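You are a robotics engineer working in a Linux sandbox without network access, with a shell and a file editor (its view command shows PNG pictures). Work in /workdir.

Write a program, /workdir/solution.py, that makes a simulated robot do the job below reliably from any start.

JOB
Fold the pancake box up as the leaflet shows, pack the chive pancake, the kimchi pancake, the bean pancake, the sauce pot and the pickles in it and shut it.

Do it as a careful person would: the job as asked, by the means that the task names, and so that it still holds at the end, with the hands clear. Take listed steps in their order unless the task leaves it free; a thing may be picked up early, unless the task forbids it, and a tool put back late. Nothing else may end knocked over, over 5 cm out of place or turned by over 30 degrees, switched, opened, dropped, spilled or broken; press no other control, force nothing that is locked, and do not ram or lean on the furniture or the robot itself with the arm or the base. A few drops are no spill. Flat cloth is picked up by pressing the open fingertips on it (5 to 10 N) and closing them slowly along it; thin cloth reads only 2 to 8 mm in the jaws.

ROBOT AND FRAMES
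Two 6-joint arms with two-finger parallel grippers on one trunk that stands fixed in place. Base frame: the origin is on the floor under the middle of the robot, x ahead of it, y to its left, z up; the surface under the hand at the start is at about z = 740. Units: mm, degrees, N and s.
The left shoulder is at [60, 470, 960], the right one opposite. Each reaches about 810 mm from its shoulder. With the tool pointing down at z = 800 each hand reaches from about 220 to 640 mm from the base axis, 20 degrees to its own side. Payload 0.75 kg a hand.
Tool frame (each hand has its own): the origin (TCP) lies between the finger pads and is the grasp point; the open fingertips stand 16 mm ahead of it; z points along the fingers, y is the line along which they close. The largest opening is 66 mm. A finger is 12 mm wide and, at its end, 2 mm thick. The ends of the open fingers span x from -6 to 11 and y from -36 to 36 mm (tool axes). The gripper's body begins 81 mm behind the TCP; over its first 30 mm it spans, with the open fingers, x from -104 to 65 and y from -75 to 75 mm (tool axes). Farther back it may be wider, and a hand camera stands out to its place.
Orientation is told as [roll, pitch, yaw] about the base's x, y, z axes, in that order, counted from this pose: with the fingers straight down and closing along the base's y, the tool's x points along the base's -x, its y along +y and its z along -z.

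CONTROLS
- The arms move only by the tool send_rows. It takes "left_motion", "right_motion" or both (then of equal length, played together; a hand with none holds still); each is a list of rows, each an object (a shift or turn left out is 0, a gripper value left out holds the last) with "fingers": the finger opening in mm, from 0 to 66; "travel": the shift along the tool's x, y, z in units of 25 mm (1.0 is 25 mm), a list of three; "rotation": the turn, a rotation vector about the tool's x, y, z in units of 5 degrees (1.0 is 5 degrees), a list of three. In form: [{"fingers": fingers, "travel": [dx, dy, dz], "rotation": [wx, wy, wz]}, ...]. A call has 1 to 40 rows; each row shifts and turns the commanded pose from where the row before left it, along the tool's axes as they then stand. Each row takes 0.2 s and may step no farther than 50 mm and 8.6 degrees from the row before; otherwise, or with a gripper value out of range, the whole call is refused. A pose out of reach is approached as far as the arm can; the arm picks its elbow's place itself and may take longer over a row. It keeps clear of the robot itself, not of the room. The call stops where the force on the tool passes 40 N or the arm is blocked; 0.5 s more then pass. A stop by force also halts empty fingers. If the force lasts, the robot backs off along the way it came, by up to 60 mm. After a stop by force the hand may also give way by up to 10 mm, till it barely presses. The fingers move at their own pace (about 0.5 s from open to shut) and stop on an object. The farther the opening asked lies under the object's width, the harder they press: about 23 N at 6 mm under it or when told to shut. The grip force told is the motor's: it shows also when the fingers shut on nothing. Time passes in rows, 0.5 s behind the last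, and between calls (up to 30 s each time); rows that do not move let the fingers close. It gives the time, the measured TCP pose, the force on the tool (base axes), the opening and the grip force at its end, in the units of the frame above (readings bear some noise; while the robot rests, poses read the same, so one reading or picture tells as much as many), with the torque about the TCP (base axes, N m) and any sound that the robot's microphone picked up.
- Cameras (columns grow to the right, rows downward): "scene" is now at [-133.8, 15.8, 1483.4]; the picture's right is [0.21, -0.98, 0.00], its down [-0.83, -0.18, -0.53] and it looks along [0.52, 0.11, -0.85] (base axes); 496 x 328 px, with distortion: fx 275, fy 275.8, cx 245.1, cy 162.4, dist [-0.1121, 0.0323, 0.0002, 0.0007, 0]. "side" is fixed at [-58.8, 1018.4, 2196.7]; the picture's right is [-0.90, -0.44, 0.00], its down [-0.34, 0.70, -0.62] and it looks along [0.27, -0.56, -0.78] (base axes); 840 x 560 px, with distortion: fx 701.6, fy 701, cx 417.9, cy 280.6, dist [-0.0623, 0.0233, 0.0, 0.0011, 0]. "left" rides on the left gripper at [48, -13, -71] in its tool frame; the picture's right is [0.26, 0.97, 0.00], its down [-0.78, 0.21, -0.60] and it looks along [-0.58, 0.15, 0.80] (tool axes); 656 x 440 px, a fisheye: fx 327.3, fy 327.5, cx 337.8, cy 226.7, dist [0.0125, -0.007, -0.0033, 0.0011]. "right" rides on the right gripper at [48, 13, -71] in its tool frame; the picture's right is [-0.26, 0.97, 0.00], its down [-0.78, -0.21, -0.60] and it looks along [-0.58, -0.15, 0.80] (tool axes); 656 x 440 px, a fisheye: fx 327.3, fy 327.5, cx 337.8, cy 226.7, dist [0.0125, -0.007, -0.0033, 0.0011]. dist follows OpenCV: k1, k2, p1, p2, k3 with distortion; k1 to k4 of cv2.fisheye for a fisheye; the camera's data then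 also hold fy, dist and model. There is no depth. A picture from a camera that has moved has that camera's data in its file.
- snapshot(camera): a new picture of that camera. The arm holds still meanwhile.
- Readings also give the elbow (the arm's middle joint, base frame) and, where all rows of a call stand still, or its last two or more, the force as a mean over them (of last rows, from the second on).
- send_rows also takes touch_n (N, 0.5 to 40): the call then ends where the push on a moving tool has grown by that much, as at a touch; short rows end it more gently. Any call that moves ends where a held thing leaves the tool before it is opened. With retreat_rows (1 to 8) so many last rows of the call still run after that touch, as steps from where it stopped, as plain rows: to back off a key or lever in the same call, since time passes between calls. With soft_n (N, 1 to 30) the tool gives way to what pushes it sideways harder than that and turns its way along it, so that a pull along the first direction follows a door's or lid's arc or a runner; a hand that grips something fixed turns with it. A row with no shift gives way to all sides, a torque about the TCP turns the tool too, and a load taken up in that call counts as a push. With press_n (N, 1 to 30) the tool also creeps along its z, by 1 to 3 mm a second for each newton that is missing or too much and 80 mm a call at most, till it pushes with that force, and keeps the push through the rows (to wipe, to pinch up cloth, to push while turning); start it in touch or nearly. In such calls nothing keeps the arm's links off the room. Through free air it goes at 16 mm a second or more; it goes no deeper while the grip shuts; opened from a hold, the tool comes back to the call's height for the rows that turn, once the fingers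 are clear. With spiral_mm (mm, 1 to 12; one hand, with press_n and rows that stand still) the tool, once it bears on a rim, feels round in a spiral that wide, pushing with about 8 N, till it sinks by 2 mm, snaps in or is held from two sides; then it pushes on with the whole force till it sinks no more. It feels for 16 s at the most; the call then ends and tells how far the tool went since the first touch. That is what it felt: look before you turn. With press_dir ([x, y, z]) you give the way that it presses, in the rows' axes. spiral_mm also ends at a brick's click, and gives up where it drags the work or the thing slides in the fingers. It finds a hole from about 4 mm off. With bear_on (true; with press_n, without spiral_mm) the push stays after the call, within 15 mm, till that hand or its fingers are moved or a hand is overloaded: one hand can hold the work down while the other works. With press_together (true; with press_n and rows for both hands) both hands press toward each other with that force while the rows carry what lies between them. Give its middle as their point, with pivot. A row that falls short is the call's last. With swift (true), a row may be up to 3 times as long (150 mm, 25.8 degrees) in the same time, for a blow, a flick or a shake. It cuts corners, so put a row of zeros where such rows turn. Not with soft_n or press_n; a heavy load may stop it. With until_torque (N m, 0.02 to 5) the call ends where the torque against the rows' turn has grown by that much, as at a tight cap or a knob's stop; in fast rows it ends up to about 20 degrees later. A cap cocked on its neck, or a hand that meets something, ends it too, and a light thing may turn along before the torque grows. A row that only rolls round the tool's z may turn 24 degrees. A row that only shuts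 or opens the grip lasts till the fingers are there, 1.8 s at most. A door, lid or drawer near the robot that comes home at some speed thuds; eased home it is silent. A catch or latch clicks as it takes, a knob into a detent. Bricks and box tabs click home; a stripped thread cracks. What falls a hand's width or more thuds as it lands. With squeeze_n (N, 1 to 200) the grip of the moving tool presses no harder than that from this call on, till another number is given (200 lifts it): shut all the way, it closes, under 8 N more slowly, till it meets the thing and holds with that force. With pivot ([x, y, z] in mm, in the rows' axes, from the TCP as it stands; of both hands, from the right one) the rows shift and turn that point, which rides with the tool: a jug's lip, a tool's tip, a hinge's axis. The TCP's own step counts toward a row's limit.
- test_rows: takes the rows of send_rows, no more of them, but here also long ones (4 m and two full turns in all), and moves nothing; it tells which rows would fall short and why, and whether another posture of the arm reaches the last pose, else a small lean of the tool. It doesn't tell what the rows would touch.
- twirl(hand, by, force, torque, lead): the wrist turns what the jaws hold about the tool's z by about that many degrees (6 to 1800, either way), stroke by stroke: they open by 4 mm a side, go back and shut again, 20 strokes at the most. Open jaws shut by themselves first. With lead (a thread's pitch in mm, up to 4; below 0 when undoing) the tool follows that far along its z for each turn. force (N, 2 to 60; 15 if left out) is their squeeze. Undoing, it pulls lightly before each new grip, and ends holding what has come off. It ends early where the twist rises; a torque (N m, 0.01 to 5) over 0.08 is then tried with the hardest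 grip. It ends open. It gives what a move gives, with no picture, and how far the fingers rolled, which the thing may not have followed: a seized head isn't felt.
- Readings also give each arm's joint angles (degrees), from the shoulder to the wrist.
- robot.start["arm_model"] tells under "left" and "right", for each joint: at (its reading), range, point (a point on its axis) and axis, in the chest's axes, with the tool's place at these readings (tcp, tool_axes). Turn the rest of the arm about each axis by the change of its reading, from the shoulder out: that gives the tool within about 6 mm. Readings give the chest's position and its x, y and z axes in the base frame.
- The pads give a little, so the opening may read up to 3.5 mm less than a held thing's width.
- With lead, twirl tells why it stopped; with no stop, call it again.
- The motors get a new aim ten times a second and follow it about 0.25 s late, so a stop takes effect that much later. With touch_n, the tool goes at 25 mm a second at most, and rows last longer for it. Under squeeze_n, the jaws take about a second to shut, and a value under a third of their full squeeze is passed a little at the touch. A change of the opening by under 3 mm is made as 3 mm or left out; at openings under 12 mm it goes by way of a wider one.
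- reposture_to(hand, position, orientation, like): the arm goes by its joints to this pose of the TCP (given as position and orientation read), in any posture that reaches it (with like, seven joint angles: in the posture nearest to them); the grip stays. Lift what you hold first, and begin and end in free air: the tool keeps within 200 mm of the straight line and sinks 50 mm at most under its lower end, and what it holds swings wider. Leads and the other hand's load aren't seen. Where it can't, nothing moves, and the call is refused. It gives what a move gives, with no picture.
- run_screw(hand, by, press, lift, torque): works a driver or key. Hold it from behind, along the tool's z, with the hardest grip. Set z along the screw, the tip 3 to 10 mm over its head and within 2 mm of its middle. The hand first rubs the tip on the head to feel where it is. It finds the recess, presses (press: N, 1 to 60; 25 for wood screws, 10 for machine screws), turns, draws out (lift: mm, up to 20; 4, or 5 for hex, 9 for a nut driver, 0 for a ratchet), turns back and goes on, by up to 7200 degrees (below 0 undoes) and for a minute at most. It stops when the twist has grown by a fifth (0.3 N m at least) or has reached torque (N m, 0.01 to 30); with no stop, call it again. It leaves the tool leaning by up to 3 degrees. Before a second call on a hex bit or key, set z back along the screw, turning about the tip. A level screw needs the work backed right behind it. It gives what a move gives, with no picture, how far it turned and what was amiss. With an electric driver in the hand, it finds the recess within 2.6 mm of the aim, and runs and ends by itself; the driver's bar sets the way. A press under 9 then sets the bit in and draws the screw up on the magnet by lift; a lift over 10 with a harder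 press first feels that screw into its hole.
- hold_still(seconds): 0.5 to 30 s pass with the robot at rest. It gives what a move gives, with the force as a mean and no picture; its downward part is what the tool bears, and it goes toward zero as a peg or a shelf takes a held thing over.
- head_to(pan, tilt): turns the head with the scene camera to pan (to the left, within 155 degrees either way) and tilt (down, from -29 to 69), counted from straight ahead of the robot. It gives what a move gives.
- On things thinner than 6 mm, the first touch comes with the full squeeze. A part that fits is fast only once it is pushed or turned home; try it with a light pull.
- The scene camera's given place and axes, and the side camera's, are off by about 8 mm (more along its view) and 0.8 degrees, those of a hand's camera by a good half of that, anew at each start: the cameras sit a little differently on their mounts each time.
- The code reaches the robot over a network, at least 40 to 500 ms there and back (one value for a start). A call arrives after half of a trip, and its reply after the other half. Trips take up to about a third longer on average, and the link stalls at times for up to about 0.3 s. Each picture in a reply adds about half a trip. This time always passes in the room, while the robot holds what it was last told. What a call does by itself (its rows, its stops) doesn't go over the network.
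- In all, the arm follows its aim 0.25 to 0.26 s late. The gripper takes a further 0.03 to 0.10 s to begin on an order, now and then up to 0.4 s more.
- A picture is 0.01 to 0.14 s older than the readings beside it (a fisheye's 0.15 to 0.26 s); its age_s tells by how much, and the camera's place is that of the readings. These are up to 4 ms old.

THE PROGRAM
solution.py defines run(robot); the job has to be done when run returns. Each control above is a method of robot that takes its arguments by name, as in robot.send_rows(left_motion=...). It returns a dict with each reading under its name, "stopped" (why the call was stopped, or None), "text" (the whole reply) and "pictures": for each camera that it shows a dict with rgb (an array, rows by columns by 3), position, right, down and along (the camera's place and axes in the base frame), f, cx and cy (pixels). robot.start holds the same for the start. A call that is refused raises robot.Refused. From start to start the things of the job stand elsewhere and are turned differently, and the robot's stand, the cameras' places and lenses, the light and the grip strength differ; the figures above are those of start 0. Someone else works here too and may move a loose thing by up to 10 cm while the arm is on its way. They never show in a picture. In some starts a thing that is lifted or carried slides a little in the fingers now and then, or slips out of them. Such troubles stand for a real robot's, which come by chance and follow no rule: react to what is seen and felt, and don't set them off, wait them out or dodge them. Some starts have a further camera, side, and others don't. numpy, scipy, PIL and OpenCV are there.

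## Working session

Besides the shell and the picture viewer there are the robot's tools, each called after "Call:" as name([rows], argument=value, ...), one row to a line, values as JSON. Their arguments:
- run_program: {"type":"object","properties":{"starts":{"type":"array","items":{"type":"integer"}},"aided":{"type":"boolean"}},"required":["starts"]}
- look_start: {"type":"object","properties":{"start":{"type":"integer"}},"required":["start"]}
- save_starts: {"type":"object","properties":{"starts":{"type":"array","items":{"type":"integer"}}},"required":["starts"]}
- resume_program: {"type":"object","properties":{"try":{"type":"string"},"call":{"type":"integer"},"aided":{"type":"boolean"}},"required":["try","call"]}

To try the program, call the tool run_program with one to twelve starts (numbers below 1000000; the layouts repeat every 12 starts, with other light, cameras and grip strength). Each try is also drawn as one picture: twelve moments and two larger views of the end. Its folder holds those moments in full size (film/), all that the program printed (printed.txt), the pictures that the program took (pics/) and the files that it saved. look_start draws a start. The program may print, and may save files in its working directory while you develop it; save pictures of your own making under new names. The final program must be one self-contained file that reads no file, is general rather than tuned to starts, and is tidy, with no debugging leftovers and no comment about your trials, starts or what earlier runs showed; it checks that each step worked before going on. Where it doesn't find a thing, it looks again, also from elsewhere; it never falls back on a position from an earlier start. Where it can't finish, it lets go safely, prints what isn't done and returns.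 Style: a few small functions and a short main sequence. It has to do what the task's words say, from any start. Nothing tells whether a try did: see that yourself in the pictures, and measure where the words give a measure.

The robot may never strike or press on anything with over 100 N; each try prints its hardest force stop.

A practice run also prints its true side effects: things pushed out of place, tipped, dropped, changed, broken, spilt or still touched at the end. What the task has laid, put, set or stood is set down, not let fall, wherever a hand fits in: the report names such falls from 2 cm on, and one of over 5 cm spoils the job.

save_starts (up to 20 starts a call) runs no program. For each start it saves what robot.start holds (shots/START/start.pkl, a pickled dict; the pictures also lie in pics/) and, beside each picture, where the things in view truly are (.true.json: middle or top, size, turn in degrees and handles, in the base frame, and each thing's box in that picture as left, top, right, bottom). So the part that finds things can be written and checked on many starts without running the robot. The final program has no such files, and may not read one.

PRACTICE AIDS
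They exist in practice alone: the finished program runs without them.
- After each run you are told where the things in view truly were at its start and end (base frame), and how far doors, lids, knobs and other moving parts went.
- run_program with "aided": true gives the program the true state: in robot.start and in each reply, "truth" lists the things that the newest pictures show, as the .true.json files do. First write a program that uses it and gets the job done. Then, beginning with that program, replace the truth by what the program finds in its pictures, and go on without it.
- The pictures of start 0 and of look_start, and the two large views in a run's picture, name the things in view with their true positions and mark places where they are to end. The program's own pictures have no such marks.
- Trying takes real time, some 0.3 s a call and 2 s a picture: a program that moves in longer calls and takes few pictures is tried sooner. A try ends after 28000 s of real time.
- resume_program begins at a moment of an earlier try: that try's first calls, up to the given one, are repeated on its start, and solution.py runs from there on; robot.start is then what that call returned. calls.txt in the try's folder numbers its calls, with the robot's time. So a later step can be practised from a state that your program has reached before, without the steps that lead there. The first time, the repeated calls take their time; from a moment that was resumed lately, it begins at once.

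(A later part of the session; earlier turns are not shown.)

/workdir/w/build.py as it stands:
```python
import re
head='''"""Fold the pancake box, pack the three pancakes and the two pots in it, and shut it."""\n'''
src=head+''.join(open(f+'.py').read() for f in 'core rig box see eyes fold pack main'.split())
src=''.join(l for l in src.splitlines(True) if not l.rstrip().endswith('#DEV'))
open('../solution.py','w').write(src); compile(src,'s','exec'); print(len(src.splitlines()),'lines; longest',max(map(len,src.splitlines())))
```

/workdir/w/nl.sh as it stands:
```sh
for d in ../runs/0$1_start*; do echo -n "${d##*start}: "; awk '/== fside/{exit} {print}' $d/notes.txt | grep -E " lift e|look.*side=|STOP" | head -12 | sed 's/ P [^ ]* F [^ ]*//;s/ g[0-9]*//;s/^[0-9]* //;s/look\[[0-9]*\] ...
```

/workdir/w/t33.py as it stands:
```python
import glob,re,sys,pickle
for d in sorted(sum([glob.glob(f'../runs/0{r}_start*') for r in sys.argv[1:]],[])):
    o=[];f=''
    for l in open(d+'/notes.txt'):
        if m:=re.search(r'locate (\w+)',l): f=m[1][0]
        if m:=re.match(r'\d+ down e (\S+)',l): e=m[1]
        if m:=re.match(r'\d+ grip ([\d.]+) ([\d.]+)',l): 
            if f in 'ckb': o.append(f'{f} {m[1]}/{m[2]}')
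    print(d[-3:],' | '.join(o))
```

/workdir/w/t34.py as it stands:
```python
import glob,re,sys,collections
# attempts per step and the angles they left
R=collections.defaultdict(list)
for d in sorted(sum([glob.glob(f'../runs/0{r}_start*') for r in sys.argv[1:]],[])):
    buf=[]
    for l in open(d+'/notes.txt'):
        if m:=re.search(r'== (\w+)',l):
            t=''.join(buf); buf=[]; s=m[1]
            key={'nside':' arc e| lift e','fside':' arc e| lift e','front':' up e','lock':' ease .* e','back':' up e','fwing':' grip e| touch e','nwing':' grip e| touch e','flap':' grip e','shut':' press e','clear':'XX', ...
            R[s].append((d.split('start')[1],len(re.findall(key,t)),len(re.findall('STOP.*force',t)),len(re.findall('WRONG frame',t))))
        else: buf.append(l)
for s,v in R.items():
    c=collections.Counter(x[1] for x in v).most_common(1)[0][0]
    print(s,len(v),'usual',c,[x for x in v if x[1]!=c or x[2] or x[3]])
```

```bash
cd /workdir/w && python3 build.py && cp ../solution.py bak60/final_v3.py && wc -l ../solution.py && cat ../solution.py | sed -n 1,460p
```

```text
1574 lines; longest 134
1574 ../solution.py
"""Fold the pancake box, pack the three pancakes and the two pots in it, and shut it."""
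import re
import cv2
import numpy as np
from contextlib import contextmanager, suppress
from dataclasses import dataclass, replace
from scipy.spatial import cKDTree
from scipy.spatial.transform import Rotation

# ---------------------------------------------------------------- geometry

X, Y, Z = np.eye(3)
DOWN = np.diag([-1.0, 1.0, -1.0])
TABLE = 740.0


def rot(axis, degrees):
    """Rotation matrix about a unit axis."""
    return cv2.Rodrigues(np.radians(degrees) * np.asarray(axis, float))[0]


def unit(v):
    return np.asarray(v) / (np.linalg.norm(v, axis=-1, keepdims=True) + 1e-12)


def capped(v, most):
    return v * min(1, most / (np.linalg.norm(v) + 1e-12))


def turn_between(a, b):
    """Rotation vector, in degrees and in the axes a, that takes a to b."""
    return Rotation.from_matrix(a.T @ b).as_rotvec(degrees=True)


def sin(degrees):
    return np.sin(np.radians(degrees))


def cos(degrees):
    return np.cos(np.radians(degrees))


def atan(y, x):
    return np.degrees(np.arctan2(y, x))


def acos(x):
    return np.degrees(np.arccos(np.clip(x, -1, 1)))


# ---------------------------------------------------------------- arms

UPPER, FORE, HAND, CRANK, REACH = 305.9, 300.0, 199.7, 11.3, 597
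TIP = np.array([4.1, 0.0, 16.4])
GIVE = np.array([0.6, 0.216, 0.25, 1.5, 0.6, 2.0])  # degrees a joint yields per N m
EASY = np.array([0, 0, 0, 0, 40, 0])


class Arm:
    """One arm: its kinematics, and commands that allow for friction, sag and load."""

    def __init__(self, name, reply):
        self.name = name
        self.shoulder = np.array([60.0, 470.0 if name == "left" else -470.0, 960.0])
        self.signs = np.array([-1, 1, 1, -1, 1, -1]) if name == "left" else np.ones(6)
        self.offsets, self.mount = np.zeros(6), np.zeros(6)
        self.drag = np.array([[.05, .55, .4, .15, .1, .1], [0] * 6, [0, -.1, -.13, -.8, -.5, 0]]).T.copy()
        spread = np.array([[.1, .3, .3, .1, .1, .1], [0, .04, .04, 0, 0, 0], [0, .04, .04, .4, .3, 0]]).T
        self.doubt = np.array([np.diag(s ** 2) for s in spread])
        self.read(reply)
        self.rebase()

    def read(self, reply):
        angles = reply[self.name + "_orientation"]
        self.reading = (np.array(reply[self.name + "_position"], float),
                        Rotation.from_euler("xyz", angles, degrees=True).as_matrix() @ DOWN)
        self.joints = np.delete(reply[self.name + "_joint angles"], 2) * self.signs
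        self.opening, self.grip = reply[self.name + "_opening"], reply[self.name + "_grip_force"]

    def rebase(self):
        """Take the measured pose as the commanded one, as the robot does after a stop."""
        self.command, self.unsure = self.reading, True
        self.aim = self.joints + self.offsets
        self.heading, self.trim = np.zeros(6), np.zeros(6)
        self.push = np.zeros(3)
        self.gap = self.opening

    def forward(self, q):
        """Fingertip midpoint and tool axes at the joint angles q."""
        waist = rot(Z, q[0])
        upper, fore = waist @ rot(Y, q[1] + CRANK), waist @ rot(Y, q[1] + q[2])
        axes = fore @ rot(Z, q[3]) @ rot(Y, q[4]) @ rot(Z, q[5])
        return self.shoulder + UPPER * upper[:, 2] + FORE * fore[:, 2] + axes @ (TIP + HAND * Z), axes

    def wrist(self, tip, axes):
        return tip - axes @ (TIP + HAND * Z) - self.shoulder

    def inverse(self, tip, axes, like):
        """The joint angles nearest to `like` that give this pose."""
        wrist = self.wrist(tip, axes)
        span = np.clip(np.linalg.norm(wrist), 50, REACH)
        waist, slope = atan(wrist[1], wrist[0]), acos(unit(wrist)[2])
        upper = slope - acos((UPPER ** 2 + span ** 2 - FORE ** 2) / (2 * UPPER * span))
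        fore = slope + acos((FORE ** 2 + span ** 2 - UPPER ** 2) / (2 * FORE * span))
        m = (rot(Z, waist) @ rot(Y, fore)).T @ axes
        roll, pitch, spin = atan(m[1, 2], m[0, 2]), acos(m[2, 2]), atan(m[2, 1], -m[2, 0])
        arm = [waist, upper - CRANK, fore - upper + CRANK]
        flipped = [roll - np.copysign(180, roll), -pitch, spin - np.copysign(180, spin)]
        return min(np.array([arm + [roll, pitch, spin], arm + flipped]), key=lambda q: abs(q - like).sum())

    def jacobian(self, q):
        """Fingertip travel in mm per degree of each joint."""
        tip = self.forward(q)[0]
        return np.array([self.forward(q + step)[0] - tip for step in 0.01 * np.eye(6)]).T * 100

    def compliance(self):
        """Fingertip travel in mm per newton."""
        jacobian = self.jacobian(self.aim)
        return jacobian * GIVE @ jacobian.T * 0.0573

    def where(self):
        """True fingertip midpoint and tool axes; the pose reading is finer than the joints' readings."""
        (tip, axes), (read_tip, read_axes) = self.forward(self.joints + self.offsets), self.forward(self.joints)
        tcp, fine_axes = self.reading
        return tip + tcp + fine_axes @ TIP - read_tip, axes @ read_axes.T @ fine_axes

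    def drag_terms(self):
        """Per joint: the way it moves, that times its load, and its load from gravity."""
        q = self.aim
        fore = rot(Y, q[1] + q[2])
        rolled = fore @ rot(Z, q[3])
        hand = 0.71 * np.cross(Z, rolled @ rot(Y, q[4]) @ Z)
        elbow = 3.75 * sin(q[1] + q[2]) + hand[1]
        load = np.array([0, elbow + 6.45 * sin(q[1] + CRANK), elbow, hand @ fore[:, 2], hand @ rolled[:, 1], 0])
        return np.c_[self.heading, self.heading * abs(load), load]

    def row(self, q, gap, push):
        """The row that brings the joints to q while the fingertips exert `push`."""
        self.heading = np.clip(self.heading + (q - self.aim) / 0.15, -1, 1)
        self.aim, self.gap, self.push = q, gap, push
        lead = (self.drag_terms() * self.drag).sum(1) + GIVE * (push @ self.jacobian(q)) * 0.0573
        tip, axes = self.forward(q - self.offsets + self.trim + lead)
        old_tcp, old_axes = self.command
        shift, turn = capped(tip - axes @ TIP - old_tcp, 48), capped(turn_between(old_axes, axes), 8.3)
        self.command = (old_tcp + shift, old_axes @ rot(turn, 1))
        return {"travel": (shift @ old_axes / 25).tolist(), "rotation": (turn / 5).tolist(),
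                "fingers": float(np.clip(gap, 0, 66))}

    def learn(self):
        """Refine friction and sag from where a move through free air came to rest."""
        if self.unsure:
            return
        tcp, axes = self.command
        lag = self.inverse(tcp + axes @ TIP, axes, self.joints) - self.joints
        for j, terms in enumerate(self.drag_terms()):
            if abs(terms[0]) > 0.99:
                gain = self.doubt[j] @ terms / (terms @ self.doubt[j] @ terms + 0.15 ** 2)
                self.drag[j] += gain * np.clip(lag[j] - terms @ self.drag[j], -0.6, 0.6)
                self.doubt[j] -= np.outer(gain, terms @ self.doubt[j])


# ---------------------------------------------------------------- motion in the box's frame

class Trouble(Exception):
    """A step that cannot be done."""


class Stopped(Trouble):
    """A move that the robot broke off."""


@dataclass
class Pose:
    """Fingertip midpoint, tool axes, opening and the force to exert, in the box's frame."""
    at: np.ndarray
    axes: np.ndarray
    gap: float
    push: np.ndarray

    def moved(self, shift, **changes):
        return replace(self, at=self.at + shift, **changes)

    def pushing(self, push):
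        return replace(self, push=np.array(push, float))

    def backed(self, distance):
        return self.moved(-distance * self.axes[:, 2])

    def above(self, height):
        return self.moved(max(0, height - self.at[2]) * Z, push=np.zeros(3))


def pose(at, axes, gap=0, finger=None, push=(0, 0, 0)):
    """A pose with the fingertips' midpoint at `at`, or with the fingertip on the side `finger` there."""
    side = 0 if finger is None else np.sign(axes[:, 1] @ finger)
    return Pose(np.array(at, float) - side * gap / 2 * axes[:, 1], axes, gap, np.array(push, float))


def upright(yaw):
    """Tool axes with the fingers down and the back of the hand facing `yaw`."""
    return rot(Z, yaw) @ DOWN


def lean(toward, degrees):
    """The rotation that tips the wrist toward a level direction."""
    return rot(unit(np.cross(Z, toward)), degrees)


class Frame:
    """The box's frame: x away from the robot, y toward the lid, z up; a mirror image if the lid lies right."""

    def __init__(self, origin, toward_lid):
        self.origin = np.array([origin[0], origin[1], TABLE])
        y = unit([toward_lid[0], toward_lid[1], 0])
        self.sense = np.sign(y[1])
        self.axes = np.c_[self.sense * np.cross(y, Z), y, Z]

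    def moved(self, by):
        """Shifted along the robot's x and y, and turned."""
        return Frame(self.origin[:2] + by[:2], rot(Z, by[2]) @ self.axes[:, 1])

    def world(self, points):
        return np.asarray(points) @ self.axes.T + self.origin

    def local(self, points):
        return (points - self.origin) @ self.axes

    def world_pose(self, p):
        return self.world(p.at), self.axes @ p.axes * [1, self.sense, 1]

    def local_pose(self, tip, axes, gap, push):
        return Pose(self.local(tip), self.axes.T @ axes * [1, self.sense, 1], gap, push @ self.axes)


class Rig:
    """Both arms, moved by poses in the box's frame."""

    def __init__(self, robot):
        self.robot = robot
        self.arms = [Arm(name, robot.start) for name in ("left", "right")]
        self.frame = Frame([400, 0], Y)
        self.head_mount = np.zeros(6)
        self.angles, self.foods, self.packed, self.table, self.clicks = {}, {}, [], None, 0

    @property
    def back(self):
        """The arm on the lid's side."""
        return self.arms[int(self.frame.sense < 0)]

    @property
    def front(self):
        return self.other(self.back)

    def other(self, arm):
        return self.arms[arm is self.arms[0]]

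    def side(self, arm):
        return 1 if arm is self.back else -1

    def tilted(self, arm, ahead, aside, yaw):
        """Tool axes that lean away from the robot and toward the arm's own side, and are turned inward."""
        return lean(X, ahead) @ lean(self.side(arm) * Y, aside) @ upright(-self.side(arm) * yaw)

    def call(self, control, **arguments):
        reply = getattr(self.robot, control)(**arguments)
        self.clicks += str(reply.get("heard")).count("click")
        if "left_position" in reply:
            for arm in self.arms:
                arm.read(reply)
        return reply

    def at(self, tip, axes, gap):
        """A pose that is given in the robot's frame."""
        return self.frame.local_pose(np.array(tip, float), axes, gap, 0 * Z)

    def aimed(self, arm):
        return self.frame.local_pose(*arm.forward(arm.aim), arm.gap, arm.push)

    def reached(self, arm):
        return self.frame.local_pose(*arm.where(), arm.opening, arm.push)

    def line(self, arm, poses, step):
        """Joint targets, a row each, along straight lines through the poses."""
        q, a, targets = arm.aim, self.aimed(arm), []
        for b in poses:
            turn = turn_between(a.axes, b.axes)
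            rows = max(np.linalg.norm(b.at - a.at) / step, np.linalg.norm(turn) / min(step, 6),
                       np.linalg.norm(b.push - a.push) / 3)
            for s in np.linspace(0, 1, int(rows) + 2)[1:]:
                p = Pose(a.at + s * (b.at - a.at), a.axes @ rot(turn, s), 0, 0)
                q = arm.inverse(*self.frame.world_pose(p), q)
                targets.append((q, a.gap + s * (b.gap - a.gap), self.frame.axes @ (a.push + s * (b.push - a.push))))
            a = b
        return targets

    def swing(self, arm, goal, step=35):
        """Joint targets that turn the wrist's joints evenly while the fingertips go straight."""
        tip, axes = self.frame.world_pose(goal)
        first, last = arm.aim, arm.inverse(tip, axes, EASY)
        start = arm.forward(first)[0]
        rows = max(np.linalg.norm(tip - start), 4 * abs(last - first).sum()) / step
        targets = []
        for s in np.linspace(0, 1, int(rows) + 2)[1:]:
            q = first + s * (last - first)
            for _ in range(4):
                jacobian = arm.jacobian(q)[:, :3]
                miss = start + s * (tip - start) - arm.forward(q)[0]
                q[:3] += np.linalg.solve(jacobian.T @ jacobian + 3 * np.eye(3), jacobian.T @ miss)
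            targets.append((q, goal.gap, np.zeros(3)))
        return targets

    def play(self, plans, wait=1, **options):
        """Send joint targets; an arm without any keeps its own."""
        plans = {arm: plans.get(arm, [(arm.aim, arm.gap, arm.push)]) for arm in self.arms}
        done, count = 0, max(map(len, plans.values())) + wait
        while done < count:
            batch = range(done, min(done + 40, count))
            rows = {arm.name + "_motion": [arm.row(*plan[min(i, len(plan) - 1)]) for i in batch]
                    for arm, plan in plans.items()}
            stop = self.call("send_rows", **rows, **options)["stopped"]
            if not stop:
                done += 40
            elif "left the tool" in stop:
                done += max(1, int(re.findall(r"\d+", stop + " 1")[0]))
                for arm in self.arms:
                    arm.command, arm.unsure = arm.reading, True
            else:
                for arm in self.arms:
                    arm.rebase()
                raise Stopped(stop)
        for arm in self.arms:
            arm.aim = arm.inverse(*arm.forward(arm.aim), arm.joints)

    def go(self, arm, *poses, step=20, **options):
        self.play({arm: self.line(arm, poses, step)}, **options)

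    def reposture(self, arm, tcp, axes, like):
        """Command a pose outright, so that the commanded pose is known again."""
        angles = Rotation.from_matrix(axes @ DOWN).as_euler("xyz", degrees=True)
        with suppress(self.robot.Refused):
            self.call("reposture_to", hand=arm.name, position=list(map(float, tcp)), orientation=angles.tolist(),
                      like=np.insert(like * arm.signs, 2, 0).tolist())
            arm.command, arm.unsure = (np.array(tcp, float), axes), False

    def travel(self, goals, height=110):
        """Take one or both arms up, across and down to poses in free air."""
        def leg(plans):
            if plans:
                self.play(plans)
                for moved in plans:
                    moved.learn()
        here = {arm: self.aimed(arm) for arm in goals}
        leg({arm: self.line(arm, [p.above(0), p.above(height)], 25) for arm, p in here.items() if p.at[2] < height - 1})
        for arm in goals:
            arm.trim[:] = 0
            if arm.unsure:
                self.reposture(arm, *arm.command, arm.joints)
        leg({arm: self.swing(arm, p.above(height)) for arm, p in goals.items()})
        leg({arm: self.line(arm, [p], 20) for arm, p in goals.items() if p.at[2] < height - 1})

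    def settle(self, arm, within=1.0):
        """Take out what is left of the position error, in free air."""
        goal = arm.aim
        for _ in range(3):
            if np.linalg.norm(arm.where()[0] - arm.forward(goal)[0]) < within:
                break
            arm.aim = arm.joints + arm.offsets
            miss = goal - arm.aim
            miss[3:] = 0
            arm.aim = goal - miss
            arm.trim += np.where(miss * arm.heading > 0, miss, 0) * (abs(arm.heading) > 0.99)
            self.play({arm: [(goal, arm.gap, arm.push)]})

    def approach(self, arm, goal, height=110):
        self.travel({arm: goal}, height)
        self.settle(arm)

    def let_go(self):
        """Open both hands a little and draw them back."""
        for arm in self.arms:
            loose = self.aimed(arm).moved(0, gap=min(arm.opening + 16, 66), push=0 * Z)
            with suppress(Stopped):
                self.go(arm, loose, wait=3)
                self.go(arm, loose.backed(50), step=10, squeeze_n=200)

    @contextmanager
    def trying(self):
        """Let go if a move is broken off, so that the step can be begun again."""
        try:
            yield
        except Stopped:
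            self.let_go()


# ---------------------------------------------------------------- the box

def both_halves(half):
    return half + [(-x, y) for x, y in half[::-1]]


def blank():
    """Each panel's parent, the way it runs from its crease, the crease's place that way, and its outline."""
    panels = {
        "base": (None, X, 0, both_halves([(101.5, -96.5), (101.5, 96.5)])),
        "front": ("base", -Y, 96.5, both_halves([(101.5, -96.5), (101.5, -144.7)])),
        "top": ("front", -Y, 144.7, both_halves([(99, -144.7), (98.5, -151.2)])),
        "inner": ("top", -Y, 151.2, both_halves([(98.5, -151.2), (95.5, -197)])),
        "back": ("base", Y, 96.5, both_halves([(101.5, 96.5), (101.5, 144.7)])),
        "lid": ("back", Y, 144.7, both_halves([(97, 144.7), (97, 328)])),
        "flap": ("lid", Y, 328, both_halves([(92.4, 328), (80.5, 368)]))}
    for s, end in ((1, "far "), (-1, "near ")):
        for name, parent, way, crease, outline in (
                ("side", "base", s * X, 101.5, [(101.5, -93.3), (149.7, -93.3), (149.7, 93.3), (101.5, 93.3)]),
                ("front ear", end + "side", -Y, 93.3,
                 [(103.5, -93.3), (103.5, -152.4), (137.7, -152.4), (147.7, -131.5), (147.7, -93.3)]),
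                ("back ear", end + "side", Y, 93.3,
                 [(103.5, 93.3), (103.5, 149), (137.7, 149), (147.7, 129), (147.7, 93.3)]),
                ("tab", "inner", -Y, 197, [(36, -197), (38, -200), (72, -200), (74, -197)]),
                ("wing", "lid", s * X, 97, [(97, 149), (105, 153), (115.2, 159.8), (125.2, 172.8),
                                            (137, 194.5), (137, 305.5), (97, 321.5)])):
            panels[end + name] = (parent, way, crease, [(s * x, y) for x, y in outline])
    return panels


PANELS = blank()
LID_PARTS = ("back", "lid", "far wing", "near wing", "flap")


def folded(name, points, angles):
    """Where points of a panel of the flat blank lie when the creases stand at these angles."""
    while name:
        parent, way, crease, _ = PANELS[name]
        hinge = crease * way + 1.5 * Z
        points, name = (points - hinge) @ rot(np.cross(way, Z), angles.get(name, 0)).T + hinge, parent
    return points


# ---------------------------------------------------------------- pictures

@dataclass
class View:
    """A picture with its camera's place and axes."""
    picture: dict
    origin: np.ndarray
    axes: np.ndarray

    def moved(self, by):
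        """Shifted along and turned about its own axes."""
        return View(self.picture, self.origin + self.axes @ by[:3], self.axes @ rot(by[3:], 1))

    def pixels(self, points):
        p, k = self.picture, self.picture["dist"]
        x, y, z = np.moveaxis((points - self.origin) @ self.axes, -1, 0)
        radius = np.hypot(x, y) + 1e-9
        angle = np.arctan2(radius, z)
        if p["model"] == "fisheye":
            spread = angle * np.polyval([*k[::-1], 1], np.minimum(angle, 1.5) ** 2)
        else:
            slope = np.tan(np.minimum(angle, 1.2))
            spread = slope * np.polyval([k[4], k[1], k[0], 1], slope ** 2)
```

```bash
cd /workdir/w && export OMP_NUM_THREADS=1; sh nl.sh 72 | cut -c1-200 | head -40; python3 t34.py 72 | cut -c1-220 | head -30; python3 t33.py 72 | cut -c1-200 | head -20
```

```text
180: lift e -6,1,-8| near=90/90|lift e 1,5,-2 box -2,-1,2,0| far=94/94|
181: lift e -3,0,-4| near=91/90|lift e 1,4,-1 box -2,0,1,0| far=94/94|
182: lift e -2,1,-1| near=92/91|lift e -1,5,-2 box -3,0,2,0| far=94/94|
183: lift e 5,2,7| near=90/90|lift e 2,6,0| far=94/93|
184: lift e 4,0,7| near=10/15| near=92/91|lift e 1,5,0| far=93/93|
185: lift e 2,0,5| near=93/92|lift e -60,-24,-15 box 0,-4,2,0| far=3/3|lift e -28,-5,-10 box -4,-3,2,0| far=17/28 box -3,0,0,0| far=93/92|
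186: lift e 1,1,4| near=91/90|lift e 0,4,-2 box -3,-1,2,0| far=94/93|
187: lift e -1,1,1| near=92/91 box 0,2,0,0|lift e 2,5,0| far=94/93|
188: lift e 2,-2,6| near=92/91|lift e 1,4,0| far=93/93|
189: lift e -2,0,0| near=92/92|lift e 1,4,1| far=93/94|
190: lift e 0,1,3| near=10/14| near=92/91|lift e 1,5,-1 box -2,1,1,0| far=94/93|
191: lift e 0,0,2| near=93/92|lift e 0,5,0 box -2,0,0,0| far=94/94|
start 12 usual 1 []
clear 12 usual 0 []
nside 12 usual 2 []
fside 12 usual 2 [('185', 3, 0, 0)]
bfear 12 usual 1 []
bnear 12 usual 1 []
ffear 12 usual 1 []
fnear 12 usual 1 []
front 12 usual 1 []
lock 12 usual 3 []
back 12 usual 1 []
fwing 12 usual 2 []
nwing 12 usual 2 []
flap 12 usual 1 []
chive 12 usual 1 [('191', 2, 0, 0)]
kimchi 12 usual 1 [('183', 3, 0, 0)]
bean 12 usual 1 [('182', 2, 0, 0), ('189', 3, 0, 0)]
sauce 12 usual 1 [('187', 2, 0, 0)]
pickles 12 usual 1 []
shut 12 usual 1 []
away 12 usual 0 []
180 c 43.1/3.0 | k 43.1/2.8 | b 47.7/3.5
181 c 42.2/5.1 | k 41.7/4.8 | b 49.7/2.7
182 c 44.6/2.3 | k 44.8/3.1 | b 49.4/2.6
183 c 44.2/2.4 | k 44.2/2.6 | k 44.4/2.7 | b 49.5/2.3
184 c 43.5/4.0 | k 43.5/3.6 | b 47.5/3.6
185 c 43.4/2.9 | k 43.2/2.5 | b 46.8/6.2
186 b 45.6/5.8 | c 41.2/4.7 | k 40.3/5.4 | b 47.4/3.3
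187 c 43.3/3.0 | b 47.7/2.8 | c 40.7/5.7 | k 42.9/3.4 | b 46.2/4.6
188 c 44.2/1.8 | k 44.5/2.7 | b 48.8/3.1
189 c 44.6/3.5 | k 43.9/3.7 | b 49.5/2.4 | b 47.9/4.0
190 c 43.6/3.3 | k 44.2/2.7 | c 44.6/3.1 | k 43.6/3.2 | b 49.5/3.2
191 c 43.2/3.0 | k 43.2/3.0 | b 46.8/3.3
```

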